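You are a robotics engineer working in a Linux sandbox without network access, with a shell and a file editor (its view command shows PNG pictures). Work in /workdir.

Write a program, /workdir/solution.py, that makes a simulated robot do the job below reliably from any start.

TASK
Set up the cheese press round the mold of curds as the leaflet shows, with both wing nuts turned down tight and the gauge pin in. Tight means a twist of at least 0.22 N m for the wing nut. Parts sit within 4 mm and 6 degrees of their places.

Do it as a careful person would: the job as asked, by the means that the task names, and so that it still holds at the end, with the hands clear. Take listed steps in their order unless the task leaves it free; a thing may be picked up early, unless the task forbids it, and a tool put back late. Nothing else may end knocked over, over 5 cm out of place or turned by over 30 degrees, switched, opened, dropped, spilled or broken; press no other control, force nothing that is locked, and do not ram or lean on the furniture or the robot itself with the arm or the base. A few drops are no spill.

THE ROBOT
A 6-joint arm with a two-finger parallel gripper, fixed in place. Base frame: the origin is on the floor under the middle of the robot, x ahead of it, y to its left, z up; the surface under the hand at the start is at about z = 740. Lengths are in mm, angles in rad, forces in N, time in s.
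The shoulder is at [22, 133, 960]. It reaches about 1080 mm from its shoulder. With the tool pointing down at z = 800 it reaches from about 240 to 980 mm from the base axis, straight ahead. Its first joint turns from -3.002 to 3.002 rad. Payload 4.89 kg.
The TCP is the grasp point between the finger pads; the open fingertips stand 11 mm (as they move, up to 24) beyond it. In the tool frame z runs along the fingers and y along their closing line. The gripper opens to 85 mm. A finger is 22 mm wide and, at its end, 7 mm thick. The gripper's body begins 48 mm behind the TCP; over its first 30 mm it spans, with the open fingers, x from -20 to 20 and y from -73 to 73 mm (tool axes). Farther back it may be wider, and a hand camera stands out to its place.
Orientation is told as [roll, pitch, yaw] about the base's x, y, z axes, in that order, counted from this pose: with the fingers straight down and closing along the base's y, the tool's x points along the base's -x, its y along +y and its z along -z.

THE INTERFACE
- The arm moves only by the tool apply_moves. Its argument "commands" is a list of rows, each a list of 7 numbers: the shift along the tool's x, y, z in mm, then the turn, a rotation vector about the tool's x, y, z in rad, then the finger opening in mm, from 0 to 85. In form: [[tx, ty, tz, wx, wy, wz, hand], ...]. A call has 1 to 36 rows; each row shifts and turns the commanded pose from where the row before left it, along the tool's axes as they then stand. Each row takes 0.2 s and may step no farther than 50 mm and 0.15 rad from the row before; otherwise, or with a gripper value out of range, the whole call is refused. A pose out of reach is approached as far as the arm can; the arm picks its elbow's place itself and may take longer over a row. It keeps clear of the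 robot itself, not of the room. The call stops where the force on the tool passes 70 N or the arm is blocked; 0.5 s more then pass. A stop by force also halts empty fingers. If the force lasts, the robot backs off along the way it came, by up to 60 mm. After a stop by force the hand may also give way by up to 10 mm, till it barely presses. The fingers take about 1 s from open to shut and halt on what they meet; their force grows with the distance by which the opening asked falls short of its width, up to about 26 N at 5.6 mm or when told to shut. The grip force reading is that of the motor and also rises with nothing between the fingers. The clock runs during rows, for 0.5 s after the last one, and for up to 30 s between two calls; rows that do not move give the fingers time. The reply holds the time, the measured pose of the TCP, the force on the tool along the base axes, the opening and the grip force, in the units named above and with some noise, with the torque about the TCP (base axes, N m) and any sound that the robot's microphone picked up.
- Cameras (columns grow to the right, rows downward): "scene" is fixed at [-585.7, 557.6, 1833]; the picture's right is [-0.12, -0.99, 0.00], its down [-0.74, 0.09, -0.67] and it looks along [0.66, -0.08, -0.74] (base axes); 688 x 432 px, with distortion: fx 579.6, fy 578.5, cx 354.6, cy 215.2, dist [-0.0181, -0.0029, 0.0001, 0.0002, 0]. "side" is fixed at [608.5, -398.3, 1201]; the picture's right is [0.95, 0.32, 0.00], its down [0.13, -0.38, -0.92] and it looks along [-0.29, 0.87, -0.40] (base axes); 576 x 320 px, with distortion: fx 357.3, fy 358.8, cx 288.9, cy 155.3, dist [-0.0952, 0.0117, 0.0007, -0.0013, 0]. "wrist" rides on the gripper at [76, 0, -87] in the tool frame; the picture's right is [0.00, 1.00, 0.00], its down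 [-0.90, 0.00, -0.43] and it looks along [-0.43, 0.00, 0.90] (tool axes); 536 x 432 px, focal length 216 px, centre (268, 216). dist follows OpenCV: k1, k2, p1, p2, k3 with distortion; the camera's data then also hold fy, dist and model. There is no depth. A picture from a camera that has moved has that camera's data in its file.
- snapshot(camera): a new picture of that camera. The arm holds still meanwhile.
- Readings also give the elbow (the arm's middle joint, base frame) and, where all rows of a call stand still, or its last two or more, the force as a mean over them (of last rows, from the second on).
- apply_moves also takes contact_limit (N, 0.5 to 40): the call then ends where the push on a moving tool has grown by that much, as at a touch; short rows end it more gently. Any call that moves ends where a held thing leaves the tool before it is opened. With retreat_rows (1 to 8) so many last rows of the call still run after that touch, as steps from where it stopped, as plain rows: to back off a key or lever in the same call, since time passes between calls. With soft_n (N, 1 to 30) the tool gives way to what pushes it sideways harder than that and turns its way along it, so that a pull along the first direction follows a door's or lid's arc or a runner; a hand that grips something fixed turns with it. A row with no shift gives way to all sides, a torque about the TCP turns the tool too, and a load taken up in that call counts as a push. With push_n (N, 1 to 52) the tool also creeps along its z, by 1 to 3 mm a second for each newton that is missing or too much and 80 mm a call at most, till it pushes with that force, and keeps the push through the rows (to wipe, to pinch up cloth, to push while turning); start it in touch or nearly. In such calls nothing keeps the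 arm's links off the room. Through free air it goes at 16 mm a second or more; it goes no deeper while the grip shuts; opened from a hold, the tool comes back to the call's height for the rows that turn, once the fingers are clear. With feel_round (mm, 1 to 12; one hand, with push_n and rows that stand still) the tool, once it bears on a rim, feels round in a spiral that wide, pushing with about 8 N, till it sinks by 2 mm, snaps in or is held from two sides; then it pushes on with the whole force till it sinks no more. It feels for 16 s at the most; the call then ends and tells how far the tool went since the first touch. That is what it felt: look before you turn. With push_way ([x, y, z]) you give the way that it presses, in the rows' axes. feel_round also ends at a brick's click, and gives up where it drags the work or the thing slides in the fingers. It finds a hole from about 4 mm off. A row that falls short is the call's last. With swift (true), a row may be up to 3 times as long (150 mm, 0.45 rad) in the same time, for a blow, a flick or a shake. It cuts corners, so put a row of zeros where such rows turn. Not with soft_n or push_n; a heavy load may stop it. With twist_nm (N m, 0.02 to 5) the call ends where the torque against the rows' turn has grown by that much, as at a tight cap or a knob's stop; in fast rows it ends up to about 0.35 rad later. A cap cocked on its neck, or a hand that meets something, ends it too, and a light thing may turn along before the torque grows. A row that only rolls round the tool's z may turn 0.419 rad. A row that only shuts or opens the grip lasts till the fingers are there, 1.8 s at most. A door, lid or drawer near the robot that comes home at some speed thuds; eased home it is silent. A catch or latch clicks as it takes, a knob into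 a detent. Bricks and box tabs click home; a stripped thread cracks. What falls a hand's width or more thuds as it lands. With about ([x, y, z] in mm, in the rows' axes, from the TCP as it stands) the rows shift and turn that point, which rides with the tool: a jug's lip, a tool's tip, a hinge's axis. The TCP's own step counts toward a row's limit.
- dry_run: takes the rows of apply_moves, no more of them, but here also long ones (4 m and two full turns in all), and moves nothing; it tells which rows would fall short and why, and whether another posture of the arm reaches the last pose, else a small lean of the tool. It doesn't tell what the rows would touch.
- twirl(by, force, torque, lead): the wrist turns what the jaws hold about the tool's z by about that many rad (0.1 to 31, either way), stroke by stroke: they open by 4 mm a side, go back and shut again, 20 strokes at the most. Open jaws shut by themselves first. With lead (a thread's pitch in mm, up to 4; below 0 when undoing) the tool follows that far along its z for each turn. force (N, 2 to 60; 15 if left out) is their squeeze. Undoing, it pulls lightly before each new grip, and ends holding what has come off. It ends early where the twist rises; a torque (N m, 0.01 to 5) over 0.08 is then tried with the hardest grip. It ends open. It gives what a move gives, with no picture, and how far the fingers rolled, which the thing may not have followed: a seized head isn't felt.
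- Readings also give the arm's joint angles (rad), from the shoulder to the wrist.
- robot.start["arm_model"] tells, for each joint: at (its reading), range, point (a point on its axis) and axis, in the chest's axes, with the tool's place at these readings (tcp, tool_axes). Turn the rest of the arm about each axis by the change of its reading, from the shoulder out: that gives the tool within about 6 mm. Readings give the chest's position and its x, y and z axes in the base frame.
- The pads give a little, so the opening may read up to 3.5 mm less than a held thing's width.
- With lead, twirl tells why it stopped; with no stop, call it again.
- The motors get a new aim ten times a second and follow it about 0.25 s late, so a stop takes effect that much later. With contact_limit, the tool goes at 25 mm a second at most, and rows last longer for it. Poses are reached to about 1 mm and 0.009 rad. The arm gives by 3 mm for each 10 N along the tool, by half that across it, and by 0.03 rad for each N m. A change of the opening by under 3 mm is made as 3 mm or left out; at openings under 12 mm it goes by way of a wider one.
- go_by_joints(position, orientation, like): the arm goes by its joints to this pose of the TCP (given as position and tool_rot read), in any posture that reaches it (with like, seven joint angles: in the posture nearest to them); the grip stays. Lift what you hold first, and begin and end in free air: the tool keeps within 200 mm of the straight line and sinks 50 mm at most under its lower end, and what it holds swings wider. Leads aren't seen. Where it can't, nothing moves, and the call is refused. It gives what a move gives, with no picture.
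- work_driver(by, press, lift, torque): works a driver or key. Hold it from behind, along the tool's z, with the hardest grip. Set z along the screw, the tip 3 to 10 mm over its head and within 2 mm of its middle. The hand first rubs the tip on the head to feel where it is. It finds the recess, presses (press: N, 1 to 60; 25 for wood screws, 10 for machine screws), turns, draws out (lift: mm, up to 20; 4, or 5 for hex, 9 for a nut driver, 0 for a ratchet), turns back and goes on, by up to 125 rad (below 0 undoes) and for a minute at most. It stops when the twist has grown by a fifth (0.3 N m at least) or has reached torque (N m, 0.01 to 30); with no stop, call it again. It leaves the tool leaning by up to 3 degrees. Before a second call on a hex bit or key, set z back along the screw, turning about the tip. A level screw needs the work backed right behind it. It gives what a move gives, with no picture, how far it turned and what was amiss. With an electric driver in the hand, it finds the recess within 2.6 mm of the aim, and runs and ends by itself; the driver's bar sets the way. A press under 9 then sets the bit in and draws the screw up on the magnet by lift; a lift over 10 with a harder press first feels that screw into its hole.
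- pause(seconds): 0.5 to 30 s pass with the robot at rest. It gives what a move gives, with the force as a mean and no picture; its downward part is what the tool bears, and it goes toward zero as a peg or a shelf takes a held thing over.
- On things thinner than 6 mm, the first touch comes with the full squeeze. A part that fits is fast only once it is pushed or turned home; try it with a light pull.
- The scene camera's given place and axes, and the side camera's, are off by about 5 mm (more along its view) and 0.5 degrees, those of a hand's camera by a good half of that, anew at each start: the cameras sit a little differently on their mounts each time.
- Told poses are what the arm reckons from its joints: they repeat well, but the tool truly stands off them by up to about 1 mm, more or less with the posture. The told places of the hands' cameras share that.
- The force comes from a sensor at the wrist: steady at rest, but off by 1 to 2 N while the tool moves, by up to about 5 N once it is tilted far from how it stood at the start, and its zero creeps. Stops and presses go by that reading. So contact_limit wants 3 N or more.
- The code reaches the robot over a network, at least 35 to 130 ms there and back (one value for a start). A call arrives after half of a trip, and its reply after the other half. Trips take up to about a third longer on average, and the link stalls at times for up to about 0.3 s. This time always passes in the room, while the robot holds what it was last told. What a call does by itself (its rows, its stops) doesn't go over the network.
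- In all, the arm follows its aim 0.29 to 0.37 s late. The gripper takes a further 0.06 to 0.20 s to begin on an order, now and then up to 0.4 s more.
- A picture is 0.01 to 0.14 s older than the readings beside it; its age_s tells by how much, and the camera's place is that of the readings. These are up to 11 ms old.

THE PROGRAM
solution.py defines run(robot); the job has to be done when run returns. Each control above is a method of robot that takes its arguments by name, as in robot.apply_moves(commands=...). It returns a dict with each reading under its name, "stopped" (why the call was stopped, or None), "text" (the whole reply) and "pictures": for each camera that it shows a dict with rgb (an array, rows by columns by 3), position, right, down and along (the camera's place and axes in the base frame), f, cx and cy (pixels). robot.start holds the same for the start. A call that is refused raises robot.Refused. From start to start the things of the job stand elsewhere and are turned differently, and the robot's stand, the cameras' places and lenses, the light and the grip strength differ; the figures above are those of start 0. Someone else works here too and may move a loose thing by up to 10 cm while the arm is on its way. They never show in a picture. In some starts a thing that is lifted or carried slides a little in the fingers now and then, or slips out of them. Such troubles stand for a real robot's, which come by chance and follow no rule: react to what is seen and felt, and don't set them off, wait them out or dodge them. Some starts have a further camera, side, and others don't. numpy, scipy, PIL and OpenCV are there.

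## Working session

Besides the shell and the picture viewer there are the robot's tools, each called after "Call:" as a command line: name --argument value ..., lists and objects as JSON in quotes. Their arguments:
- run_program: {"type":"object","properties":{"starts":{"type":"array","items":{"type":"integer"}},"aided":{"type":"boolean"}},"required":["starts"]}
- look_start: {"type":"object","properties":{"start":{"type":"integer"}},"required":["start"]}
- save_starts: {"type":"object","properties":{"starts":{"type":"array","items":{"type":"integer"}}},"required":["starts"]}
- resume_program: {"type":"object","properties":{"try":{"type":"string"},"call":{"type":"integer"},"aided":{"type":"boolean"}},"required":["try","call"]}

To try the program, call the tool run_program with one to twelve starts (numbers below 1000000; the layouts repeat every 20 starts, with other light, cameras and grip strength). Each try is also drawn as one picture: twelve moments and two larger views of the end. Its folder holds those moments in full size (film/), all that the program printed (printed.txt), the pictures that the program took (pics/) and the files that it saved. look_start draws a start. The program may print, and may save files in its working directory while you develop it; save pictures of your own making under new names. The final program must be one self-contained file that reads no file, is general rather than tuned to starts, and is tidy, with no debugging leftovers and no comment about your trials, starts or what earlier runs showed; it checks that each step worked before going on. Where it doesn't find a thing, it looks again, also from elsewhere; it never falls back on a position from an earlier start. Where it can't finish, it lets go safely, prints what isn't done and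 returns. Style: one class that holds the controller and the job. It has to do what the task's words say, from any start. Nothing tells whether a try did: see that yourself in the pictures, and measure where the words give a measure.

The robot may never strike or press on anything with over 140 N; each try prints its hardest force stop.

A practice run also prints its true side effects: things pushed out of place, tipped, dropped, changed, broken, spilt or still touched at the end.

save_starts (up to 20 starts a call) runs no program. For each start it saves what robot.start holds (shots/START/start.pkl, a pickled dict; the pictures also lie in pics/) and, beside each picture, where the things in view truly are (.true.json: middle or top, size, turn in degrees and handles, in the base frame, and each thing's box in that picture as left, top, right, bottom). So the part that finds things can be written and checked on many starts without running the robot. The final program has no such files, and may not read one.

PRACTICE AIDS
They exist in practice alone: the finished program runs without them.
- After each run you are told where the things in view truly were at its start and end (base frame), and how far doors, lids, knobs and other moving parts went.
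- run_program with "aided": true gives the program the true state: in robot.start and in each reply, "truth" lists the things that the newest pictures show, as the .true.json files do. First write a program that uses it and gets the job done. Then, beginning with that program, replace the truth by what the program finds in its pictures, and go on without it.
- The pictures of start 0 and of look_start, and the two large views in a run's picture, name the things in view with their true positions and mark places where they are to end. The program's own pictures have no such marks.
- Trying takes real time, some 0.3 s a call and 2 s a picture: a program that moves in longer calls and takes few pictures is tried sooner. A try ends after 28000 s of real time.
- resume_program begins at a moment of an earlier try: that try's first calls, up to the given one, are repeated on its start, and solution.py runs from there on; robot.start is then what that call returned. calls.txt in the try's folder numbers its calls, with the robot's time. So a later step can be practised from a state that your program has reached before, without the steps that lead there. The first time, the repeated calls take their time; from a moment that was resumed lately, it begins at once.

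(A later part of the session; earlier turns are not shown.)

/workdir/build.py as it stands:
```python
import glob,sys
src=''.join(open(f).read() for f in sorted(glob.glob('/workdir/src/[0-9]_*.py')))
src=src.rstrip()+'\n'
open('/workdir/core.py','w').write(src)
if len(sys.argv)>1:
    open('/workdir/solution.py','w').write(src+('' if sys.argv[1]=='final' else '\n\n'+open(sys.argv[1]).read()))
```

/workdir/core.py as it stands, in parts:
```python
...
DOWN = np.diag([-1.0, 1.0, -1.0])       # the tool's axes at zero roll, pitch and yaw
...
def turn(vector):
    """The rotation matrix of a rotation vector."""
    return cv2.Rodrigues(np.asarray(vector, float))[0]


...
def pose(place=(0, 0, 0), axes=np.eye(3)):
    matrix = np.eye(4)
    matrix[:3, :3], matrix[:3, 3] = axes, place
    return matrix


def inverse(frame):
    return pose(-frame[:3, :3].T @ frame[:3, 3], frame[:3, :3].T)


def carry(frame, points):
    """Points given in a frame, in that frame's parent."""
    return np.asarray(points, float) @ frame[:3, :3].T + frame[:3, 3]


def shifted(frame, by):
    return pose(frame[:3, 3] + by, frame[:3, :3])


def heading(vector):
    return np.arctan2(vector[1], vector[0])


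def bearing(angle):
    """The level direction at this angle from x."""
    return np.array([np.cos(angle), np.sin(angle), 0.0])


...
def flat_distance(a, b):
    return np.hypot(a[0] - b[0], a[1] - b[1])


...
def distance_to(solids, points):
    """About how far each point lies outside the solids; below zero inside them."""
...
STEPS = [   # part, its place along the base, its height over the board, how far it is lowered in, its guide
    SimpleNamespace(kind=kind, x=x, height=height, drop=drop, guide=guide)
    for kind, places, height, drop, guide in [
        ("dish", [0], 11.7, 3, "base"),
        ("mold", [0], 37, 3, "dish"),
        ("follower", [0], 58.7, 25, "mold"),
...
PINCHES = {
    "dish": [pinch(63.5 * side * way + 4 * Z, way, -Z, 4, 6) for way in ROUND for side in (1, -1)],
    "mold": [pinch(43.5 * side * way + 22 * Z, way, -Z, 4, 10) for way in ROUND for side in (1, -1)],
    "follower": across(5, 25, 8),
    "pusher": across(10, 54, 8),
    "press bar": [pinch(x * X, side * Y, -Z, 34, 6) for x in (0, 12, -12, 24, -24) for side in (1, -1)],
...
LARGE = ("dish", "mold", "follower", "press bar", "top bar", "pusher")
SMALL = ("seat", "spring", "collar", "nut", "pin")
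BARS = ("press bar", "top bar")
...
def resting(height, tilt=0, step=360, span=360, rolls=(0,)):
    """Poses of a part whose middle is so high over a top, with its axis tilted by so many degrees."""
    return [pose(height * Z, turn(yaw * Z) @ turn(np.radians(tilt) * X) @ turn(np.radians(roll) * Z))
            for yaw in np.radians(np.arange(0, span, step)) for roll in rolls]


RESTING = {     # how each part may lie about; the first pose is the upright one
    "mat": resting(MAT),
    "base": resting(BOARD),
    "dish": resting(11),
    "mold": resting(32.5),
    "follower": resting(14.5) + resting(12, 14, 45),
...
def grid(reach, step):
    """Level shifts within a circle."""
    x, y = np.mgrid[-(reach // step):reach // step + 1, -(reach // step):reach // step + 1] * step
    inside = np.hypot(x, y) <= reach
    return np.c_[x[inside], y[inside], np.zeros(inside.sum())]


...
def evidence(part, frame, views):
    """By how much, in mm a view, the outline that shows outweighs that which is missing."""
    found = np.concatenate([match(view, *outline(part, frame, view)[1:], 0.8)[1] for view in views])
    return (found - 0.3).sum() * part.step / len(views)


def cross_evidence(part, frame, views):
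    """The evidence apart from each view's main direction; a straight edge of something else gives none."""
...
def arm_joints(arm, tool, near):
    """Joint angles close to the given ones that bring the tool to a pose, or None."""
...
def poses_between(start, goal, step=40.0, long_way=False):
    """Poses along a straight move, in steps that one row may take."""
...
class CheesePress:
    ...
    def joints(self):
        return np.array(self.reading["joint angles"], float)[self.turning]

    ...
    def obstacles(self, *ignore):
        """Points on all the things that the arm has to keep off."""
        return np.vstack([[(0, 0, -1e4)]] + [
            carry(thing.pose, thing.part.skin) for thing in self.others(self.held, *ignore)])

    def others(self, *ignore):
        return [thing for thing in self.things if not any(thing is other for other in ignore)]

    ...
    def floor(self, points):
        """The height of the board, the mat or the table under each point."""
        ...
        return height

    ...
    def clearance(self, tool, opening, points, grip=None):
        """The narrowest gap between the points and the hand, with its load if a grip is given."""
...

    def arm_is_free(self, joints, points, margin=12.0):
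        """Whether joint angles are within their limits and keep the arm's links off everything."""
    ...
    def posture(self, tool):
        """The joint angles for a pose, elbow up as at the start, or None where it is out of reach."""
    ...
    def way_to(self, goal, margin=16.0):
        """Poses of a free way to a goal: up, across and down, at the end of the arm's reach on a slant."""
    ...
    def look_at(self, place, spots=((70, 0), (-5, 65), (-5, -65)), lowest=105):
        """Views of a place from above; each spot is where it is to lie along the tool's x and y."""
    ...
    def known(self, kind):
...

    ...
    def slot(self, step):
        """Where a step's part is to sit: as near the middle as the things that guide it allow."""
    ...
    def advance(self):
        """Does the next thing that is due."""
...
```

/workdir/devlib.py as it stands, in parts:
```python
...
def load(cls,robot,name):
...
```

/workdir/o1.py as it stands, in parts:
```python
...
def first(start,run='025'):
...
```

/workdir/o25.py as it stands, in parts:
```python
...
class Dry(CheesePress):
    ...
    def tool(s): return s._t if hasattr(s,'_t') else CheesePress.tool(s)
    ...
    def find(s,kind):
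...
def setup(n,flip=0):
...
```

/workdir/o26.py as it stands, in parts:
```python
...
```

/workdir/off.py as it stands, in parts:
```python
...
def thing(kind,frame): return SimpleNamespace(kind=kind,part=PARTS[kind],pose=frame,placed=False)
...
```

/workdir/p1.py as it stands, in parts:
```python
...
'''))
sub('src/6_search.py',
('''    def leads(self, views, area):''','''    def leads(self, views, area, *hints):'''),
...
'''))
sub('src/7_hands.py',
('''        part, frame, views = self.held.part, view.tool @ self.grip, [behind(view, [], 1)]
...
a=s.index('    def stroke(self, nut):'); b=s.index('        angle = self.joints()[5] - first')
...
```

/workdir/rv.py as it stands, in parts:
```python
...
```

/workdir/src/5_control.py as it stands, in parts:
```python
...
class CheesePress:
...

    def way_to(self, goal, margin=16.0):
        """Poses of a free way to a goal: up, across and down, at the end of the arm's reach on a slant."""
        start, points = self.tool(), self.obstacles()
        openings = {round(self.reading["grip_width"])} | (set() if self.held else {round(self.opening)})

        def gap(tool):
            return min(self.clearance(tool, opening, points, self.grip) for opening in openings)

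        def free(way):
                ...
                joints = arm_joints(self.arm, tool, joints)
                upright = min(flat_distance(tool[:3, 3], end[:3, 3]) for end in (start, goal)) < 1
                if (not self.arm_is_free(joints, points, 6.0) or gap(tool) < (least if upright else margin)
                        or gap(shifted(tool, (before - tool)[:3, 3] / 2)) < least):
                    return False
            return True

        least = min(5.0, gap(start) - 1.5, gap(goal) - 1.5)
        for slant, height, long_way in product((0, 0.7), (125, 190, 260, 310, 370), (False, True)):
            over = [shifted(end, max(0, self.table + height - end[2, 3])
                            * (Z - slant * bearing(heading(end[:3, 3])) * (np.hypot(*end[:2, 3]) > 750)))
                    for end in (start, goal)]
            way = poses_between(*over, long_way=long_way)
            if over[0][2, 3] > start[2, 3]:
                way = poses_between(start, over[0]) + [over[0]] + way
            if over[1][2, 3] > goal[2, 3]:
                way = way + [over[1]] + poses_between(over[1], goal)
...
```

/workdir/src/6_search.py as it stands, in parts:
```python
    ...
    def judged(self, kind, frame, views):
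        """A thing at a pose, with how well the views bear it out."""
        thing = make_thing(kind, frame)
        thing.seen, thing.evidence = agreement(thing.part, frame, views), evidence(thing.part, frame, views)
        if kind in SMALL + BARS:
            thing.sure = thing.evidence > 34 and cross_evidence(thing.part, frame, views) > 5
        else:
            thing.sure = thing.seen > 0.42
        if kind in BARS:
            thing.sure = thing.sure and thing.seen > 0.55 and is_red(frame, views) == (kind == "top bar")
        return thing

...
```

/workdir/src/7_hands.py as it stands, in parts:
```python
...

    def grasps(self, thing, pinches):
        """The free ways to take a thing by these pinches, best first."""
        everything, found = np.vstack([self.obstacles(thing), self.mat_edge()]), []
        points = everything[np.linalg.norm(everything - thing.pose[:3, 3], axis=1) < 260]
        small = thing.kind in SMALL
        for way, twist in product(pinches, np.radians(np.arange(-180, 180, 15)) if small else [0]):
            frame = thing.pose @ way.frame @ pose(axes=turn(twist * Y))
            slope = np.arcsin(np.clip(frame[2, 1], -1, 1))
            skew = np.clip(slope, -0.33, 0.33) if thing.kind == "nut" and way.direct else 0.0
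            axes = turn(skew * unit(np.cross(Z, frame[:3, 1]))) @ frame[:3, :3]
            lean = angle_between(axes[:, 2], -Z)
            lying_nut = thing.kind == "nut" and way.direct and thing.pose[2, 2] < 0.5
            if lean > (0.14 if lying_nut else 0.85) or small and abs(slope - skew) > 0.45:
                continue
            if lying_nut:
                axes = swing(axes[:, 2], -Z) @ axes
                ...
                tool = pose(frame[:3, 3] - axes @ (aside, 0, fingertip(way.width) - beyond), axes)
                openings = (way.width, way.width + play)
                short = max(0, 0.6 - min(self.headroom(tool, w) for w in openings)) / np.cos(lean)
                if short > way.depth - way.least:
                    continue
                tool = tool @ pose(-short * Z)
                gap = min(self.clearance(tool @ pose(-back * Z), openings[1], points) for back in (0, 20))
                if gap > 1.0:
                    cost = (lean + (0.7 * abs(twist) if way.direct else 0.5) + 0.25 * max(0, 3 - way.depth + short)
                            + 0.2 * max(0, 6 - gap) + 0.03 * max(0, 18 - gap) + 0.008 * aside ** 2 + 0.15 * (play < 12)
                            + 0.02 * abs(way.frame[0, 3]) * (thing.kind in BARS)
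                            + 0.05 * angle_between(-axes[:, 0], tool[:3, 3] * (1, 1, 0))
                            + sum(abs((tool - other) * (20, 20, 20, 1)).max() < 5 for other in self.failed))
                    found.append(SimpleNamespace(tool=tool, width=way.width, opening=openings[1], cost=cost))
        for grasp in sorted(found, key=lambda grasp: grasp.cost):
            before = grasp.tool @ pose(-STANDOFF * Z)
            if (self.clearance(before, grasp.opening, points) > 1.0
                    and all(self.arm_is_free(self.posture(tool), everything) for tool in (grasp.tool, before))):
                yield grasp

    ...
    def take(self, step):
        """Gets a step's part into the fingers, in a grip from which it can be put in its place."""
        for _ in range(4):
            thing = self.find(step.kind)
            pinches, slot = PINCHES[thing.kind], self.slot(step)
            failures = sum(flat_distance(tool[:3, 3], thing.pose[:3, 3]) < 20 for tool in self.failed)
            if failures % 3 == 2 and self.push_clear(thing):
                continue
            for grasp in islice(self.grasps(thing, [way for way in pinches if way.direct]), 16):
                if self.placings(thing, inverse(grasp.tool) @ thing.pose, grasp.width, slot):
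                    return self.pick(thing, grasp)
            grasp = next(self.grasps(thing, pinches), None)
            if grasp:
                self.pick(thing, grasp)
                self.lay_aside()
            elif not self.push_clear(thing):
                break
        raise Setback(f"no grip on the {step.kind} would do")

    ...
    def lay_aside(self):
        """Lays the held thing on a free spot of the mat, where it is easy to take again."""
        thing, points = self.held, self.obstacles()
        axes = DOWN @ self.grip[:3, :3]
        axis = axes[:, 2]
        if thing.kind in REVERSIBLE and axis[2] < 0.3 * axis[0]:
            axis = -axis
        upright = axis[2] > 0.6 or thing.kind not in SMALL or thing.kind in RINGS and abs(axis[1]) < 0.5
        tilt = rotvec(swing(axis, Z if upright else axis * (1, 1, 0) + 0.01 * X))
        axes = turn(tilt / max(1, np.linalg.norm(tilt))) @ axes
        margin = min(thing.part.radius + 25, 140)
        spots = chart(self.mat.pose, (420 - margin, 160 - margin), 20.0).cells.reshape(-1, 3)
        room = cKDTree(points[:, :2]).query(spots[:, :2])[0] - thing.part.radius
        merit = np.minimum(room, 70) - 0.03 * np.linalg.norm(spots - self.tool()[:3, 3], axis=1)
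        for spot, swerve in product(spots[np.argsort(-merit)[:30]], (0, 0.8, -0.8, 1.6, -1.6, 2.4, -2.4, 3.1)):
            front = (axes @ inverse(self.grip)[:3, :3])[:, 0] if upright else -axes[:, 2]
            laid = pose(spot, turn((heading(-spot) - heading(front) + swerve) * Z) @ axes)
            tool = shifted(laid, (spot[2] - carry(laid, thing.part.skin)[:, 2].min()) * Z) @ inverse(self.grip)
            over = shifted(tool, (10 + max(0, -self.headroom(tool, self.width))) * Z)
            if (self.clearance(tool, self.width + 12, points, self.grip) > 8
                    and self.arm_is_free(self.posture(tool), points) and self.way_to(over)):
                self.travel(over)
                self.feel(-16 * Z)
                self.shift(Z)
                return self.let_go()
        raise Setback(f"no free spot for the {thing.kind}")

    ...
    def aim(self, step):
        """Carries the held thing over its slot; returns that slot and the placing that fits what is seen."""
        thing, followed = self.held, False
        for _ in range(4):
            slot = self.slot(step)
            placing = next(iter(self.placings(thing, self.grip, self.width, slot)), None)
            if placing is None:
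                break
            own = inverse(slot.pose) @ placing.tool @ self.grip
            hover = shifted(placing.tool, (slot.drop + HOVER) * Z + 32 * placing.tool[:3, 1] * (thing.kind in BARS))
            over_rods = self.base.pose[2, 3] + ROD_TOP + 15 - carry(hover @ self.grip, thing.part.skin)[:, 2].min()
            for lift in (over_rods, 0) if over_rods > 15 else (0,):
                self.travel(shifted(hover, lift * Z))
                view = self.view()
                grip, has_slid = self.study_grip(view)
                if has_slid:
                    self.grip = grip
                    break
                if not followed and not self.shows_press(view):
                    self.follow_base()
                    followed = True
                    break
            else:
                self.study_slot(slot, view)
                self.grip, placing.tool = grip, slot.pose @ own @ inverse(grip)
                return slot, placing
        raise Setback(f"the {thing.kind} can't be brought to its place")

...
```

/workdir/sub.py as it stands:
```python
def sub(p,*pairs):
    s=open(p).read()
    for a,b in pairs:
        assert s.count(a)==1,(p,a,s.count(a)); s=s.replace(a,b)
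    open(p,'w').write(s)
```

```bash
cd /workdir; python3 - <<'E'
from sub import sub
sub('src/7_hands.py',
('''        small = thing.kind in SMALL
        for way, twist in product(pinches, np.radians(np.arange(-180, 180, 15)) if small else [0]):
''','''        small = thing.kind in SMALL
        sway = 180 if small else 30 if thing.kind == "pusher" else 15
        for way, twist in product(pinches, np.radians(np.arange(-sway, min(sway + 1, 180), 15))):
'''),
('''                    cost = (lean + (0.7 * abs(twist) if way.direct else 0.5) + 0.25 * max(0, 3 - way.depth + short)
                            + 0.2 * max(0, 6 - gap) + 0.03 * max(0, 18 - gap) + 0.008 * aside ** 2 + 0.15 * (play < 12)
                            + 0.02 * abs(way.frame[0, 3]) * (thing.kind in BARS)
''','''                    cost = (lean + ((0.7 if small else 2) * abs(twist) if way.direct else 0.5)
                            + 0.25 * max(0, 3 - way.depth + short) + 0.008 * aside ** 2 + 0.15 * (play < 12)
                            + 0.2 * max(0, 6 - gap) + 0.03 * max(0, 18 - gap)
                            + 0.02 * abs(way.frame[0, 3]) * (thing.kind in BARS)
'''))
sub('src/5_control.py',("product((0, 0.7), (125","product((0, 0.7, 0.3), (125"))
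E
python3 build.py; export OMP_NUM_THREADS=1; timeout 550 python3 o25.py 12 13 19; cat /tmp/a.txt /tmp/b.txt; ps aux | grep o24 | head -3
```

```text
12 37s 1290 pusher: cost0.7/w54 | nut: cost1.1/w42 short0/z0.0 | nut: cost1.3/w42 short0/z-0.0
13 36s 1308 pusher: cost0.7/w54 | nut: cost3.0/w42 short0/z-0.0 | nut: ASIDE cost1.1/w42 short0/z-0.0
19 33s 1361 follower: cost0.8/w25 | top bar: cost1.0/w28 | nut: cost1.7/w42 short0/z-0.0 | nut: cost1.1/w42 short0/z0.0
030_start48 122 251
030_start58 238 178
agent     8246  0.0  0.0   4320  2648 ?        S    23:03   0:00 grep o24
```

```bash
cd /workdir; cat > o28.py <<'E'
"""dry run of one step with its part at a random place and pose (moved or dropped)"""
from o25 import *
from o26 import top
rng=np.random.default_rng(int(sys.argv[1])); t0=time.time(); ims=[]; N=0
while time.time()-t0<float(sys.argv[2]):
    n=rng.integers(20); c=setup(n); i=rng.integers(len(STEPS)-1); c.notes=[]
    for step in STEPS[:i]:
        t=next(t for t in c.known(step.kind) if not t.step); t.pose=c.slot(step).pose; t.step=step; t.tight=True
    step=STEPS[i]; t=next(t for t in c.known(step.kind) if not t.step); old=t.pose
    for _ in range(50):
        if rng.random()<0.5:
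            p=old[:3,3]+grid(100,5)[rng.integers(1200)]; f=shifted(old,p-old[:3,3]); how='moved'
        else:
            p=old[:3,3]+(c.slot(step).pose[:3,3]-old[:3,3])*rng.random()+np.r_[rng.normal(0,40,2),0]; how='dropped'
            R=RESTING[t.kind][0]
            if t.kind=='spring' and rng.random()<.8: R=resting(8.5,90)[0]
            if t.kind=='nut': R=[R,resting(8.5,90)[0],resting(8,126)[0],resting(10.5,180)[0]][rng.integers(4)]
            f=pose(p*(1,1,0),turn(rng.uniform(0,7)*Z))@R
        sk=carry(f,t.part.skin); fl=c.floor(sk)
        if np.ptp(fl)>1 and (t.kind not in BARS or c.floor(f[:3,3][None])[0]<fl.max()): continue
        f=shifted(f,(fl.max()-sk[:,2].min())*Z); sk=carry(f,t.part.skin)
        if all(distance_to(o.part.solids,carry(inverse(o.pose),sk)).min()>-0.2 for o in c.others(t)) and carry(inverse(c.mat.pose),sk)[:,1].max()<165: break
    else: continue
    t.pose=f; N+=1; c.find=lambda kind,c=c,t=t:(setattr(c,'things',[t]+c.others(t)),Dry.find(c,kind))[1]
    try: c.advance()
    except Setback as e:
        print(n,t.kind,how,'t%.0f'%np.degrees(np.arccos(f[2,2].clip(-1,1))),carry(inverse(c.base.pose),f[:3,3]).round(),'r%.0f'%np.hypot(*f[:2,3]),e,c.notes,flush=True)
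print(N,'cases')
E
sleep 420; cat /tmp/a.txt /tmp/b.txt
```

```text
030_start47 199 504
030_start34 329 141
030_start48 122 251
030_start58 238 178
029_start77 426 243
```

```bash
cd /workdir; cat > o29.py <<'E'
import pickle,numpy as np,collections
np.set_printoptions(precision=0,suppress=True,linewidth=200)
R=pickle.load(open('/tmp/a.pkl','rb'))+pickle.load(open('/tmp/b.pkl','rb'))
G=collections.defaultdict(list)
for r in R: G[(r['run'],r['n'],tuple(r['lead'].round()))].append(r)
B=[max(g,key=lambda r:r['ev']) for g in G.values()]
for k in('seat','collar','spring','nut'):
    T=[r for r in B if r['kind']==k and r['tk']==k and r['d']<4]; F=[r for r in B if r['kind']==k and not(r['tk']==k and r['d']<4)]
    print(k,len(T),len(F),'true ev low:',sorted(round(r['ev']) for r in T)[:16])
    for r in sorted(F,key=lambda r:-r['ev'])[:9]:
        if r['ev']>20: print('   false',r['run'][-2:],r['n'],'ev%.0f x%.0f seen%.2f'%(r['ev'],r['x'],r['seen']),np.array(r['per']),r['local'],'t%.0f'%np.degrees(np.arccos(r['pose'][2,2].clip(-1,1))),r['tk'],r['tt'],'d%.0f'%r['d'])
    for r in sorted(T,key=lambda r:r['ev'])[:4]:
        print('   true ',r['run'][-2:],r['n'],'ev%.0f x%.0f seen%.2f'%(r['ev'],r['x'],r['seen']),np.array(r['per']),r['local'],r['tt'],'d%.0f'%r['d'])
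E
python3 o29.py
```

```text
seat 42 101 true ev low: [45, 46, 48, 54, 63, 67, 67, 70, 71, 71, 71, 71, 74, 74, 74, 74]
   false 77 631 ev63 x-2 seen0.68 [61. 65.] [-681.  -70.  -28.] t43 seat 180 d605
   false 34 156 ev59 x-2 seen0.67 [62. 55.] [-106. -293.  -25.] t90 collar 0 d342
   false 48 144 ev58 x-2 seen0.69 [50. 66.] [-289. -293.  -25.] t90 nut 90 d491
   false 34 156 ev56 x-1 seen0.66 [59. 53.] [-149. -293.  -25.] t90 collar 0 d381
   false 77 83 ev56 x-2 seen0.65 [57. 55.] [-680.  -65.  -27.] t43 collar 0 d881
   false 58 445 ev55 x-1 seen0.60 [48. 61.] [499.  74. -30.] t48 collar 90 d185
   false 34 286 ev51 x-5 seen0.70 [-4. 74. 82.] [ 249. -196.  -32.] t57 nut 90 d60
   false 48 307 ev50 x-4 seen0.61 [48. 53.] [ 473. -287.  -25.] t86 spring 90 d140
   false 47 565 ev49 x-3 seen0.59 [47. 50.] [-197. -283.  -24.] t95 seat 0 d330
   true  77 296 ev45 x14 seen0.58 [42. 44. 49.] [ 207. -227.  -25.] 90 d1
   true  77 296 ev46 x13 seen0.58 [44. 43. 50.] [ 207. -227.  -25.] 90 d1
   true  77 53 ev48 x15 seen0.59 [27. 58. 58.] [ 207. -227.  -25.] 90 d1
   true  48 53 ev54 x23 seen0.60 [43. 65.] [ 421. -194.  -26.] 50 d1
collar 77 83 true ev low: [38, 38, 43, 43, 43, 44, 46, 46, 50, 51, 52, 52, 52, 53, 54, 56]
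   false 47 453 ev52 x-3 seen0.66 [57. 47.] [495.  61. -27.] t53 nut 126 d137
   false 48 323 ev51 x-5 seen0.67 [-13.  74.  92.] [ 246. -199.  -27.] t54 nut 90 d97
   false 47 154 ev45 x-1 seen0.59 [47. 43.] [-458. -288.  -25.] t103 nut 89 d736
   false 77 59 ev39 x3 seen0.55 [39. 40.] [-549.   -7.  -27.] t49 collar 0 d761
   false 58 53 ev38 x-7 seen0.57 [-10.  86.] [376.  64. -12.] t48 spring 0 d99
   false 47 726 ev36 x-4 seen0.58 [76. -4.] [-425.  -34.  -27.] t79 seat 0 d359
   false 58 427 ev36 x-4 seen0.56 [39. 32.] [488.  65. -23.] t46 collar 90 d172
   false 77 225 ev33 x-1 seen0.52 [34. 33.] [ 107. -312.  -24.] t105 seat 90 d131
   false 77 664 ev33 x-1 seen0.63 [61. 37.  1.] [480. 111. -18.] t51 nut 90 d152
   true  58 29 ev38 x16 seen0.61 [42. 33.] [ 342. -128.  -22.] 0 d1
   true  58 346 ev38 x17 seen0.61 [34. 29. 52.] [ 425. -201.  -28.] 90 d1
   true  58 368 ev43 x15 seen0.61 [37. 40. 52.] [ 426. -201.  -27.] 90 d1
   true  58 368 ev43 x15 seen0.61 [37. 41. 52.] [ 426. -201.  -27.] 90 d1
spring 53 0 true ev low: [32, 34, 39, 41, 43, 48, 53, 58, 59, 59, 61, 61, 61, 61, 62, 64]
   true  48 279 ev32 x6 seen0.39 [31. 24. 41.] [ 350. -220.  -29.] 90 d1
   true  77 41 ev34 x2 seen0.40 [43. 26.] [ 242. -242.  -29.] 90 d0
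   true  47 53 ev39 x4 seen0.47 [23. 54. 41.] [ 412. -115.  -10.] 0 d1
   true  48 41 ev41 x5 seen0.41 [48. 10. 64.] [ 350. -219.  -29.] 90 d0
nut 60 12 true ev low: [13, 28, 30, 30, 31, 34, 37, 39, 41, 41, 41, 41, 41, 42, 43, 43]
   false 47 529 ev21 x3 seen0.38 [21. 21.] [-585.  120.  -26.] t92 seat 0 d522
   true  47 65 ev13 x2 seen0.35 [38. -2.  1.] [433. -61. -31.] 139 d2
   true  47 35 ev28 x7 seen0.42 [32. 27. 26.] [432. -61. -29.] 139 d0
   true  47 453 ev30 x15 seen0.42 [44. 18. 26.] [433. -61. -30.] 126 d1
   true  47 781 ev30 x8 seen0.42 [33. 30. 26.] [453. -59. -31.] 126 d1
```

```bash
cd /workdir; sleep 330; cat /tmp/a.txt /tmp/b.txt; cat >> o29.py <<'E'
print('false with cross>2 or springs:')
for r in sorted(B,key=lambda r:-r['ev']):
    if not(r['tk']==r['kind'] and r['d']<4) and r['ev']>15 and (r['x']>2 or r['kind']=='spring'): print('   ',r['kind'],r['run'][-2:],r['n'],'ev%.0f x%.0f seen%.2f'%(r['ev'],r['x'],r['seen']),np.array(r['per']),r['local'],'t%.0f'%np.degrees(np.arccos(r['pose'][2,2].clip(-1,1))),r['tk'],r['tt'],'d%.0f'%r['d'])
print('wrong kinds at true parts:')
for r in sorted(R,key=lambda r:-r['ev']):
    if r['tk']!=r['kind'] and r['d']<20 and r['ev']>22 and r['x']>3: print('   ',r['kind'],r['run'][-2:],r['n'],'ev%.0f x%.0f seen%.2f'%(r['ev'],r['x'],r['seen']),np.array(r['per']),r['tk'],r['tt'],'d%.0f'%r['d'],'best',max(G[(r['run'],r['n'],tuple(r['lead'].round()))],key=lambda r:r['ev'])['kind'])
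E
python3 o29.py | grep -v '^   false' | cut -c1-150 | head -70
```

```text
030_start47 199 504
030_start34 329 141
029_start23 495 416
030_start48 122 251
030_start58 238 178
029_start77 426 243
029_start42 598 284
028_start46 777 203
027_start37 827 45
seat 71 188 true ev low: [45, 45, 46, 48, 53, 54, 63, 67, 67, 68, 69, 70, 71, 71, 71, 71]
   true  77 296 ev45 x14 seen0.58 [42. 44. 49.] [ 207. -227.  -25.] 90 d1
   true  23 71 ev45 x22 seen0.65 [45. 46.] [404. -59. -22.] 0 d0
   true  77 296 ev46 x13 seen0.58 [44. 43. 50.] [ 207. -227.  -25.] 90 d1
   true  77 53 ev48 x15 seen0.59 [27. 58. 58.] [ 207. -227.  -25.] 90 d1
collar 136 147 true ev low: [38, 38, 43, 43, 43, 44, 45, 45, 46, 46, 46, 47, 50, 51, 52, 52]
   true  58 29 ev38 x16 seen0.61 [42. 33.] [ 342. -128.  -22.] 0 d1
   true  58 346 ev38 x17 seen0.61 [34. 29. 52.] [ 425. -201.  -28.] 90 d1
   true  58 368 ev43 x15 seen0.61 [37. 40. 52.] [ 426. -201.  -27.] 90 d1
   true  58 368 ev43 x15 seen0.61 [37. 41. 52.] [ 426. -201.  -27.] 90 d1
spring 77 6 true ev low: [32, 34, 39, 41, 43, 44, 48, 48, 53, 53, 58, 59, 59, 61, 61, 61]
   true  48 279 ev32 x6 seen0.39 [31. 24. 41.] [ 350. -220.  -29.] 90 d1
   true  77 41 ev34 x2 seen0.40 [43. 26.] [ 242. -242.  -29.] 90 d0
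   true  47 53 ev39 x4 seen0.47 [23. 54. 41.] [ 412. -115.  -10.] 0 d1
   true  48 41 ev41 x5 seen0.41 [48. 10. 64.] [ 350. -219.  -29.] 90 d0
nut 99 30 true ev low: [13, 28, 30, 30, 31, 34, 34, 37, 39, 39, 41, 41, 41, 41, 41, 41]
   true  47 65 ev13 x2 seen0.35 [38. -2.  1.] [433. -61. -31.] 139 d2
   true  47 35 ev28 x7 seen0.42 [32. 27. 26.] [432. -61. -29.] 139 d0
   true  47 453 ev30 x15 seen0.42 [44. 18. 26.] [433. -61. -30.] 126 d1
   true  47 781 ev30 x8 seen0.42 [33. 30. 26.] [453. -59. -31.] 126 d1
false with cross>2 or springs:
    collar 46 463 ev70 x29 seen0.76 [69. 70. 70.] [ 275. -162.  -22.] t0 collar 0 d4
    collar 46 463 ev69 x29 seen0.76 [69. 69. 69.] [ 275. -162.  -22.] t0 collar 0 d4
    spring 46 463 ev54 x0 seen0.91 [54. 54. 54.] [ 291. -101.  -12.] t71 collar 0 d60
    nut 46 490 ev51 x20 seen0.58 [50. 52.] [ 415. -172.  -23.] t99 nut 90 d5
    collar 77 59 ev39 x3 seen0.55 [39. 40.] [-549.   -7.  -27.] t49 collar 0 d761
    spring 46 463 ev26 x-23 seen0.40 [27. 26. 24.] [ 405. -157.  -13.] t70 nut 90 d19
    collar 47 559 ev23 x3 seen0.46 [ 0. 20. 48.] [-451.  137.  -35.] t63 seat 0 d408
    nut 47 529 ev21 x3 seen0.38 [21. 21.] [-585.  120.  -26.] t92 seat 0 d522
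    collar 47 236 ev20 x2 seen0.43 [21. 31.  6.] [438. -74. -28.] t52 nut 138 d14
    spring 23 29 ev18 x-12 seen0.36 [13. 22.] [ 246. -116.  -13.] t15 nut 90 d14
wrong kinds at true parts:
    spring 34 370 ev69 x33 seen0.49 [41. 97.] collar 0 d6 best collar
    spring 48 525 ev67 x30 seen0.48 [ -6. 129.  79.] nut 0 d2 best nut
    spring 47 65 ev65 x29 seen0.45 [ 17.  19. 161.] collar 0 d11 best collar
    spring 48 53 ev60 x8 seen0.45 [49. 72.] seat 0 d10 best seat
    spring 42 473 ev56 x33 seen0.46 [-15. 127.] collar 0 d8 best collar
    spring 48 41 ev54 x5 seen0.44 [48. 59.] collar 0 d7 best collar
    spring 48 53 ev52 x11 seen0.45 [33. 71.] collar 0 d4 best collar
    spring 34 362 ev42 x24 seen0.40 [ 97. -14.] collar 0 d13 best collar
    spring 77 549 ev41 x15 seen0.40 [127.  -5.   2.] nut 0 d3 best nut
    spring 77 549 ev41 x18 seen0.40 [124.  -4.   3.] nut 0 d3 best nut
    spring 37 47 ev38 x6 seen0.40 [98. -5. 22.] nut 0 d6 best nut
    spring 77 330 ev37 x18 seen0.39 [109. -35.] collar 0 d13 best collar
    spring 46 484 ev31 x4 seen0.37 [21. 42.] nut 90 d7 best nut
    spring 34 286 ev31 x22 seen0.38 [-63. 125.] collar 0 d12 best collar
    spring 23 280 ev30 x17 seen0.37 [118. -57.] collar 0 d12 best collar
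    seat 77 296 ev30 x7 seen0.48 [17. 29. 44.] collar 0 d3 best collar
    seat 46 35 ev28 x9 seen0.46 [31. 25.] collar 51 d2 best collar
    nut 34 77 ev28 x10 seen0.46 [19. 37.] spring 0 d8 best spring
    spring 48 358 ev27 x5 seen0.36 [130. -76.] collar 0 d13 best collar
    collar 23 47 ev27 x14 seen0.46 [40. 13.] seat 0 d3 best seat
    seat 23 389 ev26 x12 seen0.44 [31. 22.] collar 0 d1 best collar
    seat 42 29 ev26 x13 seen0.54 [17. 35.] collar 0 d3 best collar
    collar 48 29 ev26 x5 seen0.46 [ 7. 34. 37.] seat 0 d2 best seat
    spring 23 65 ev26 x13 seen0.36 [103. -51.] collar 0 d12 best collar
    collar 42 65 ev26 x13 seen0.48 [23. 34. 21.] seat 0 d3 best seat
    seat 46 421 ev26 x11 seen0.44 [26.  9. 43.] collar 51 d2 best collar
    collar 58 35 ev26 x12 seen0.46 [40. 11.] seat 0 d3 best seat
    spring 42 77 ev26 x12 seen0.36 [ 92. -41.] collar 0 d18 best collar
    seat 58 346 ev26 x3 seen0.48 [34. 10. 32.] collar 90 d3 best collar
    spring 77 53 ev25 x4 seen0.36 [-38.  88.] collar 0 d14 best collar
    collar 48 29 ev25 x4 seen0.46 [ 7. 34. 34.] seat 0 d2 best seat
    spring 46 478 ev25 x9 seen0.38 [32. 19. 24.] collar 0 d3 best collar
    seat 34 35 ev25 x8 seen0.43 [28. 30. 16.] collar 0 d1 best collar
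    seat 46 252 ev24 x5 seen0.43 [27. 21.] collar 51 d2 best collar
    seat 34 370 ev23 x10 seen0.42 [12. 35.] collar 0 d2 best collar
    seat 42 473 ev23 x7 seen0.47 [18. 29.] collar 0 d2 best collar
    collar 77 53 ev23 x13 seen0.47 [37. 18. 12.] seat 0 d4 best seat
    spring 58 290 ev23 x10 seen0.35 [ 91. -46.] collar 0 d12 best collar
```

```bash
cd /workdir; pkill -f o24.py; python3 - <<'E'
from sub import sub
sub('src/6_search.py',
('''            thing.sure = thing.evidence > 34 and cross_evidence(thing.part, frame, views) > 5
''','''            second = sorted(evidence(thing.part, frame, [view]) for view in views)[-2]
            crossed = cross_evidence(thing.part, frame, views) > (0 if kind == "spring" else 4.5)
            thing.sure = thing.evidence > 24 and second > 15 and crossed
'''))
E
python3 build.py; export OMP_NUM_THREADS=1 OPENBLAS_NUM_THREADS=1; (python3 o28.py 1 500 > /tmp/c.txt 2>&1 &); timeout 560 python3 o25.py 0 1 2 3 4 6 7 8 9 14 17 18; sleep 20; cat /tmp/c.txt
```

```text
0 27s 1370 spring: cost1.3/w17 short0/z-0.0 | nut: cost1.7/w15 ASIDE cost1.1/w42 short0/z0.0 | nut: cost1.1/w42 short0/z-0.0
1 37s 1300 seat: cost1.6/w26 short3/z-0.7 checks0 | nut: cost2.1/w15 ASIDE cost3.0/w42 short0/z0.0 | nut: cost1.2/w42 short0/z-0.0
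2 25s 1224 press bar: cost0.6/w34 | nut: cost1.2/w42 short0/z-0.0 | nut: cost1.5/w42 short0/z0.0
3 29s 1309 seat: cost1.0/w26 | nut: cost1.2/w42 short0/z0.0 | nut: cost1.8/w42 short0/z-0.0
4 24s 1297 nut: cost1.5/w15 ASIDE cost1.1/w42 short0/z0.0 | nut: cost1.1/w42 short0/z-0.0
6 25s 1434 seat: cost0.6/w26 | spring: cost1.2/w17 short0/z-0.3 | collar: cost2.3/w22 short2/z-0.5 | nut: cost1.7/w42 short0/z-0.0 | nut: ASIDE cost1.1/w42 short0/z-0.0
7 28s 1518 nut: PUSH1 cost1.8/w15 ASIDE cost1.8/w42 ASIDE cost1.1/w42 short0/z-0.0 | nut: cost1.1/w42 short0/z-0.0
8 25s 1360 seat: cost1.3/w26 short6/z-0.7 | spring: cost1.1/w17 short6/z-0.0 | top bar: cost1.1/w28 | nut: cost1.8/w42 short0/z0.0 | nut: cost1.2/w42 short0/z0.0
9 29s 1343 nut: cost1.8/w42 short0/z0.0 | nut: ASIDE cost1.1/w42 short0/z-0.0
14 26s 1319 press bar: cost0.7/w34 | nut: PUSH1 cost1.6/w42 short0/z-0.0 | nut: cost1.2/w42 short0/z-0.0
17 27s 1419 press bar: cost0.7/w34 | seat: cost2.6/w26 short6/z-0.3 | spring: cost1.4/w17 short0/z-0.0 | nut: PUSH1 | nut: cost1.8/w42 ASIDE cost1.1/w42 short0/z-0.0
18 29s 1451 seat: cost1.5/w26 short6/z-0.7 | collar: cost1.6/w22 short6/z-0.0 | nut: cost2.8/w15 ASIDE cost1.5/w42 short0/z-0.0 | nut: cost1.1/w42 short0/z-0.0
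17 nut dropped t180 [262.  -7. -16.] r708 no grip on the nut would do ['ASIDE', 'ASIDE', 'ASIDE', 'ASIDE']
9 nut dropped t126 [ 95. -12.   8.] r728 no grip on the nut would do ['PUSH0']
5 press bar moved t0 [ -42. -214.  -30.] r605 no grip on the press bar would do ['PUSH0']
11 seat dropped t0 [113.  11.   3.] r842 no free way for the arm ['cost2.9/w26']
1 nut dropped t180 [205. -23. -16.] r663 no grip on the nut would do ['ASIDE', 'ASIDE', 'ASIDE', 'ASIDE']
13 press bar dropped t0 [  58. -101.  -18.] r682 no grip on the press bar would do ['PUSH0']
12 collar dropped t0 [107.  12.   3.] r843 no free way for the arm []
8 dish moved t0 [-238.   17.  -15.] r940 no free way for the arm []
4 collar dropped t0 [-75.  24.   3.] r731 no grip on the collar would do ['PUSH0']
6 nut dropped t180 [ 460. -131.  -28.] r674 no grip on the nut would do ['ASIDE', 'ASIDE', 'ASIDE', 'ASIDE']
0 nut dropped t0 [ 92. -15.  10.] r616 no free way for the arm []
0 nut dropped t126 [111.  11.   8.] r641 no grip on the nut would do ['PUSH0']
2 nut moved t90 [111.  -6.   8.] r813 no grip on the nut would do ['PUSH0']
9 press bar moved t0 [  64. -217.  -30.] r521 no grip on the press bar would do ['PUSH0']
8 nut dropped t126 [159.  19. -18.] r849 no grip on the nut would do ['PUSH0']
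8 collar dropped t0 [142.   7. -23.] r838 no grip on the collar would do ['PUSH0']
13 nut dropped t180 [221. -14. -16.] r774 no grip on the nut would do ['ASIDE', 'ASIDE', 'ASIDE', 'ASIDE']
```

```bash
cd /workdir; cat > o27.py <<'E'
from o25 import *
def explain(c,g):
    print('from',c.tool()[:3,3],c.tool()[:3,2],c.joints(),'goal',g[:3,3],c.posture(g),'gaps',c.clearance(c.tool(),c.reading['grip_width'],c.obstacles(),c.grip),c.clearance(c.tool(),85,c.obstacles(),c.grip),c.clearance(g,c.opening,c.obstacles(),c.grip))
    j=c.joints()
    for z in range(0,320,30):
        t=shifted(c.tool(),z*Z); j=arm_joints(c.arm,t,j)
        if j is None: break
        print('  ',z,j,'%.1f %.1f'%(c.clearance(t,c.reading['grip_width'],c.obstacles(),c.grip),c.clearance(t,c.opening,c.obstacles(),c.grip)),c.arm_is_free(j,c.obstacles(),6))
c=setup(1); c.notes=[]
ck=c.check
def check(t,slot):
    if not c.look_at(slot.pose[:3,3],((0,55),(0,-55))): explain(c,pose(slot.pose[:3,3]+150*Z,DOWN)); raise KeyError
    ck(t,slot)
c.check=check
try:
    while 1: c.advance()
except KeyError: pass
c=setup(8); c.notes=[]; t=c.known('dish')[0]; t.pose=c.base.pose@pose((-238,17,-15))
tr=c.travel
def travel(g):
    if c.way_to(g) is None: explain(c,g)
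    tr(g)
c.travel=travel
try: c.advance()
except Setback as e: print(e)
c=setup(13); c.notes=[]
for step in STEPS[:12]:
    t=next(t for t in c.known(step.kind) if not t.step); t.pose=c.slot(step).pose; t.step=step
t=c.known('nut')[0]; t.pose=c.base.pose@pose((221,-14,-26))@resting(10.5,180)[0]; c.things=[x for x in c.things if x.kind!='nut']+[t]
pk=c.pick
def pick(t,g): print('nut axis',t.pose[:3,2],'x',t.pose[:3,0],'w',g.width,'cost',g.cost,g.tool[:3,2],g.tool[:3,1]); pk(t,g)
c.pick=pick
try: c.advance()
except Setback as e: print(e)
E
python3 o27.py; cat /tmp/c.txt | tail -n +18
```

```text
from [489.42 525.07 935.78] [-0.5  -0.5  -0.71] [ 0.71  1.08  0.44  0.74  1.63 -0.06] goal [ 463.18  498.82 1040.  ] [0.68 0.34 1.43 1.77 1.57 0.68] gaps 14.999990759062829 36.11133093384197 60.0
   0 [ 0.71  1.08  0.44  0.74  1.63 -0.06] 15.0 36.1 True
   30 [ 0.71  1.1   0.33  0.65  1.63 -0.06] 15.0 38.5 True
   60 [ 0.71  1.16  0.13  0.51  1.63 -0.06] 30.5 42.8 True
from [365.72 855.56 815.82] [ 0.  0. -1.] [1.08 1.28 0.35 1.63 1.57 0.03] goal [ 467.    643.5  1002.82] [0.83 0.66 1.04 1.7  1.57 0.83] gaps 19.766533667479493 19.766533667479493 25.99999999999993
   0 [1.08 1.28 0.35 1.63 1.57 0.03] 19.8 19.8 True
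   30 [1.08 1.28 0.29 1.56 1.57 0.03] 19.8 19.8 True
   60 [1.08 1.29 0.17 1.47 1.57 0.03] 25.5 25.5 True
no free way for the arm
nut axis [-0. -0. -1.] x [ 0.68 -0.73  0.  ] w 16.6 cost 0.5851866036583178 [-0. -0. -1.] [-0.73 -0.68  0.  ]
nut axis [ 0.69  0.48 -0.54] x [-0.44 -0.31 -0.84] w 16.6 cost 0.5495515861137156 [-0.04 -0.03 -1.  ] [-0.57  0.82  0.  ]
nut axis [0.82 0.57 0.  ] x [ 0.  0. -1.] w 16.6 cost 0.5000065737552926 [ 0.  0. -1.] [-0.57  0.82  0.  ]
nut axis [0.82 0.57 0.  ] x [ 0.  0. -1.] w 16.6 cost 0.500006897501213 [ 0.  0. -1.] [-0.57  0.82  0.  ]
no grip on the nut would do
4 collar dropped t0 [ 82. -34.   3.] r647 no free way for the arm []
16 collar dropped t0 [ 71. -31.   3.] r706 no grip on the collar would do ['PUSH0']
```

```bash
cd /workdir; cat > o27.py <<'E'
from o25 import *
c=setup(8); c.notes=[]; t=c.known('dish')[0]; t.pose=c.base.pose@pose((-238,17,-15))
tr=c.travel
def travel(goal):
    if c.way_to(goal) is None:
        start=c.tool(); points=c.obstacles(); print([(t.kind,carry(inverse(c.base.pose),t.pose[:3,3]).round()) for t in c.things if t.kind in LARGE[:3]])
        for slant,height in product((0.3,0.7,1.2),(260,310,370)):
            over=[shifted(end,max(0,c.table+height-end[2,3])*(Z-slant*bearing(heading(end[:3,3]))*(np.hypot(*end[:2,3])>750))) for end in (start,goal)]
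            way=poses_between(start,over[0])+poses_between(*over)+poses_between(over[1],goal); j=c.joints(); out=[]
            for w in way:
                j=arm_joints(c.arm,w,j)
                if j is None: out.append('X'); break
                out.append('%.0f%s'%(c.clearance(w,4,points,c.grip),'' if c.arm_is_free(j,points,6) else '!'))
            print(slant,height,' '.join(out))
    tr(goal)
c.travel=travel
try: c.advance()
except Setback as e: print(e)
E
python3 o27.py; cat /tmp/c.txt | tail -n +20
```

```text
[('follower', array([-235., -110.,  -12.])), ('mold', array([-361.,  -25.,    6.])), ('dish', array([-238.,   17.,  -15.]))]
0.3 260 20 9 21 26 44 25 14 14 15 15 15 16 26 26
0.3 310 21 11 11 27 41 48 60 60 60 60 60 60 60 60 60 40 26
0.3 370 20 9 21 26 44 57 60 60 60 60 60 60 60 60 60 60 60 52 26
0.7 260 9 -5 3 21 30 58 48 24 14 15 15 15 16 26 26
0.7 310 10 -5 -1 22 25 50 60 60 60 60 60 60 60 60 60 60 40 26
0.7 370 8 -5 9 20 37 60 60 60 60 60 60 60 60 60 60 60 60 60 60 43 26
1.2 260 3 -6 6 32 58 60 60 60 60 60 47 23 15 15 16 26 26
1.2 310 3 -6 7 34 60 60 60 60 60 60 60 60 60 60 60 60 60 60 40 26
1.2 370 1 -7 11 40 60 60 60 60 60 60 60 60 60 60 60 60 60 60 60 60 60 60 59 37 26
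no free way for the arm
12 dish moved t0 [-244.    2.  -15.] r908 no free way for the arm []
```

```bash
cd /workdir; python3 - <<'E'
from sub import sub
s=open('src/5_control.py').read()
a=s.index('    def way_to('); b=s.index('    def travel(')
s=s[:a]+'''    def way_up(self, end, height, slant):
        """Poses from one end of a way up to a height; at the end of the arm's reach they slant toward the robot."""
        rise = self.table + height - end[2, 3]
        if rise <= 0:
            return [end]
        knee, top = shifted(end, min(rise, 30) * Z), shifted(end, rise * Z)
        if slant and self.posture(top) is None:
            top = shifted(top, -slant * rise * bearing(heading(end[:3, 3])))
            return [end, knee] + poses_between(knee, top) + [top]
        return [end] + poses_between(end, top) + [top]

    def way_to(self, goal):
        """Poses of a free way to a goal: up, across and down."""
        start, points = self.tool(), self.obstacles()
        openings = {round(self.reading["grip_width"])} | (set() if self.held else {round(self.opening)})

        def gap(tool):
            return min(self.clearance(tool, opening, points, self.grip) for opening in openings)

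        def free(way, margin):
            joints = self.joints()
            for before, tool in zip([start] + way, way):
                joints = arm_joints(self.arm, tool, joints)
                upright = min(flat_distance(tool[:3, 3], end[:3, 3]) for end in (start, goal)) < 1
                if (not self.arm_is_free(joints, points, 6.0) or gap(tool) < (least if upright else margin)
                        or gap(shifted(tool, (before - tool)[:3, 3] / 2)) < least):
                    return False
            return True

        least = min(5.0, gap(start) - 1.5, gap(goal) - 1.5)
        for (margin, slant), height in product(((16, 0), (16, 0.7), (16, 0.3), (8, 0.3), (8, 0.7)),
                                               (125, 190, 260, 310, 370)):
            up, down = self.way_up(start, height, slant), self.way_up(goal, height, slant)[::-1]
            for long_way in (False, True):
                way = up[1:] + poses_between(up[-1], down[0], long_way=long_way) + down[1:]
                if free(way, margin):
                    return way
        return None

'''+s[b:]
open('src/5_control.py','w').write(s)
sub('src/7_hands.py',
('''    def grasps(self, thing, pinches):
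        """The free ways to take a thing by these pinches, best first."""
''','''    def grasps(self, thing, direct):
        """The free ways to take a thing, best first: directly for its place, or just to lay it aside."""
        pinches = [way for way in PINCHES[thing.kind] if way.direct or not direct]
'''),
('''                    cost = (lean + ((0.7 if small else 2) * abs(twist) if way.direct else 0.5)
''','''                    cost = (lean + (0.7 * direct if small else 2) * abs(twist) + 0.5 * (not way.direct)
'''),
('''            pinches, slot = PINCHES[thing.kind], self.slot(step)
''','''            slot = self.slot(step)
'''),
("self.grasps(thing, [way for way in pinches if way.direct])","self.grasps(thing, direct=True)"),
("next(self.grasps(thing, pinches), None)","next(self.grasps(thing, direct=False), None)"),
("axis * (1, 1, 0) + 0.01 * X","axis * (1, 1, 0) - 0.2 * X * abs(axis[2])"),
)
E
python3 build.py; export OMP_NUM_THREADS=1 OPENBLAS_NUM_THREADS=1; (python3 o28.py 1 520 > /tmp/c.txt 2>&1 &); timeout 560 python3 o25.py 0 1 3 4 6 7 8 9 12 13 14 17 18 19; sleep 40; cat /tmp/c.txt
```

```text
0 44s 1370 spring: cost1.3/w17 short0/z-0.0 | nut: cost1.7/w15 ASIDE cost1.1/w42 short0/z0.0 | nut: cost1.1/w42 short0/z-0.0
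1 30s 1315 seat: cost1.6/w26 short3/z-0.7 | nut: cost2.1/w15 ASIDE cost3.0/w42 short0/z0.0 | nut: cost1.2/w42 short0/z-0.0
3 32s 1308 seat: cost1.0/w26 | nut: cost1.2/w42 short0/z0.0 | nut: cost1.8/w42 short0/z-0.0
4 26s 1297 nut: cost1.5/w15 ASIDE cost1.1/w42 short0/z0.0 | nut: cost1.1/w42 short0/z-0.0
6 28s 1434 seat: cost0.6/w26 | spring: cost1.2/w17 short0/z-0.3 | collar: cost2.3/w22 short2/z-0.5 | nut: cost1.7/w42 short0/z-0.0 | nut: ASIDE cost1.1/w42 short0/z-0.0
7 28s 1518 nut: PUSH1 cost1.8/w15 ASIDE ASIDE cost1.1/w42 short0/z-0.0 | nut: cost1.1/w42 short0/z-0.0
8 28s 1360 seat: cost1.3/w26 short6/z-0.7 | spring: cost1.1/w17 short6/z-0.0 | top bar: cost1.1/w28 | nut: cost1.8/w42 short0/z0.0 | nut: cost1.2/w42 short0/z0.0
9 30s 1343 nut: cost1.8/w42 short0/z0.0 | nut: ASIDE cost1.1/w42 short0/z-0.0
12 7s 196 mold: SETBACK no free way for the arm | mold: SETBACK no free way for the arm
13 30s 1308 pusher: cost0.7/w54 | nut: cost3.0/w42 short0/z-0.0 | nut: ASIDE cost1.1/w42 short0/z-0.0
14 29s 1319 press bar: cost0.7/w34 | nut: PUSH1 cost1.6/w42 short0/z-0.0 | nut: cost1.2/w42 short0/z-0.0
17 31s 1419 press bar: cost0.7/w34 | seat: cost2.6/w26 short6/z-0.3 | spring: cost1.4/w17 short0/z-0.0 | nut: PUSH1 | nut: ASIDE cost1.1/w42 short0/z-0.0
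18 28s 1451 seat: cost1.5/w26 short6/z-0.7 | collar: cost1.6/w22 short6/z-0.0 | nut: cost2.8/w15 ASIDE cost1.5/w42 short0/z-0.0 | nut: cost1.1/w42 short0/z-0.0
19 28s 1361 follower: cost0.8/w25 | top bar: cost1.0/w28 | nut: cost1.7/w42 short0/z-0.0 | nut: cost1.1/w42 short0/z0.0
9 nut dropped t126 [ 95. -12.   8.] r728 no grip on the nut would do ['PUSH0']
5 press bar moved t0 [ -42. -214.  -30.] r605 no grip on the press bar would do ['PUSH0']
11 seat dropped t0 [113.  11.   3.] r842 no free way for the arm ['cost2.9/w26']
11 mold moved t0 [-307.   28.    6.] r959 no free way for the arm []
13 press bar dropped t0 [  58. -101.  -18.] r682 no grip on the press bar would do ['PUSH0']
12 collar dropped t0 [107.  12.   3.] r843 no free way for the arm []
4 collar dropped t0 [-75.  24.   3.] r731 no grip on the collar would do ['PUSH0']
6 nut dropped t180 [ 460. -131.  -28.] r674 no grip on the nut would do ['ASIDE', 'ASIDE', 'ASIDE', 'ASIDE']
0 nut dropped t0 [ 92. -15.  10.] r616 no free way for the arm []
0 nut dropped t126 [111.  11.   8.] r641 no grip on the nut would do ['PUSH0']
2 nut moved t90 [111.  -6.   8.] r813 no grip on the nut would do ['PUSH0']
9 press bar moved t0 [  64. -217.  -30.] r521 no grip on the press bar would do ['PUSH0']
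8 nut dropped t126 [159.  19. -18.] r849 no grip on the nut would do ['PUSH0']
8 collar dropped t0 [142.   7. -23.] r838 no grip on the collar would do ['PUSH0']
8 nut dropped t180 [162. -21. -16.] r809 no free way for the arm []
10 top bar dropped t0 [122.   2.   6.] r640 no free way for the arm ['cost2.6/w28']
293 cases
```

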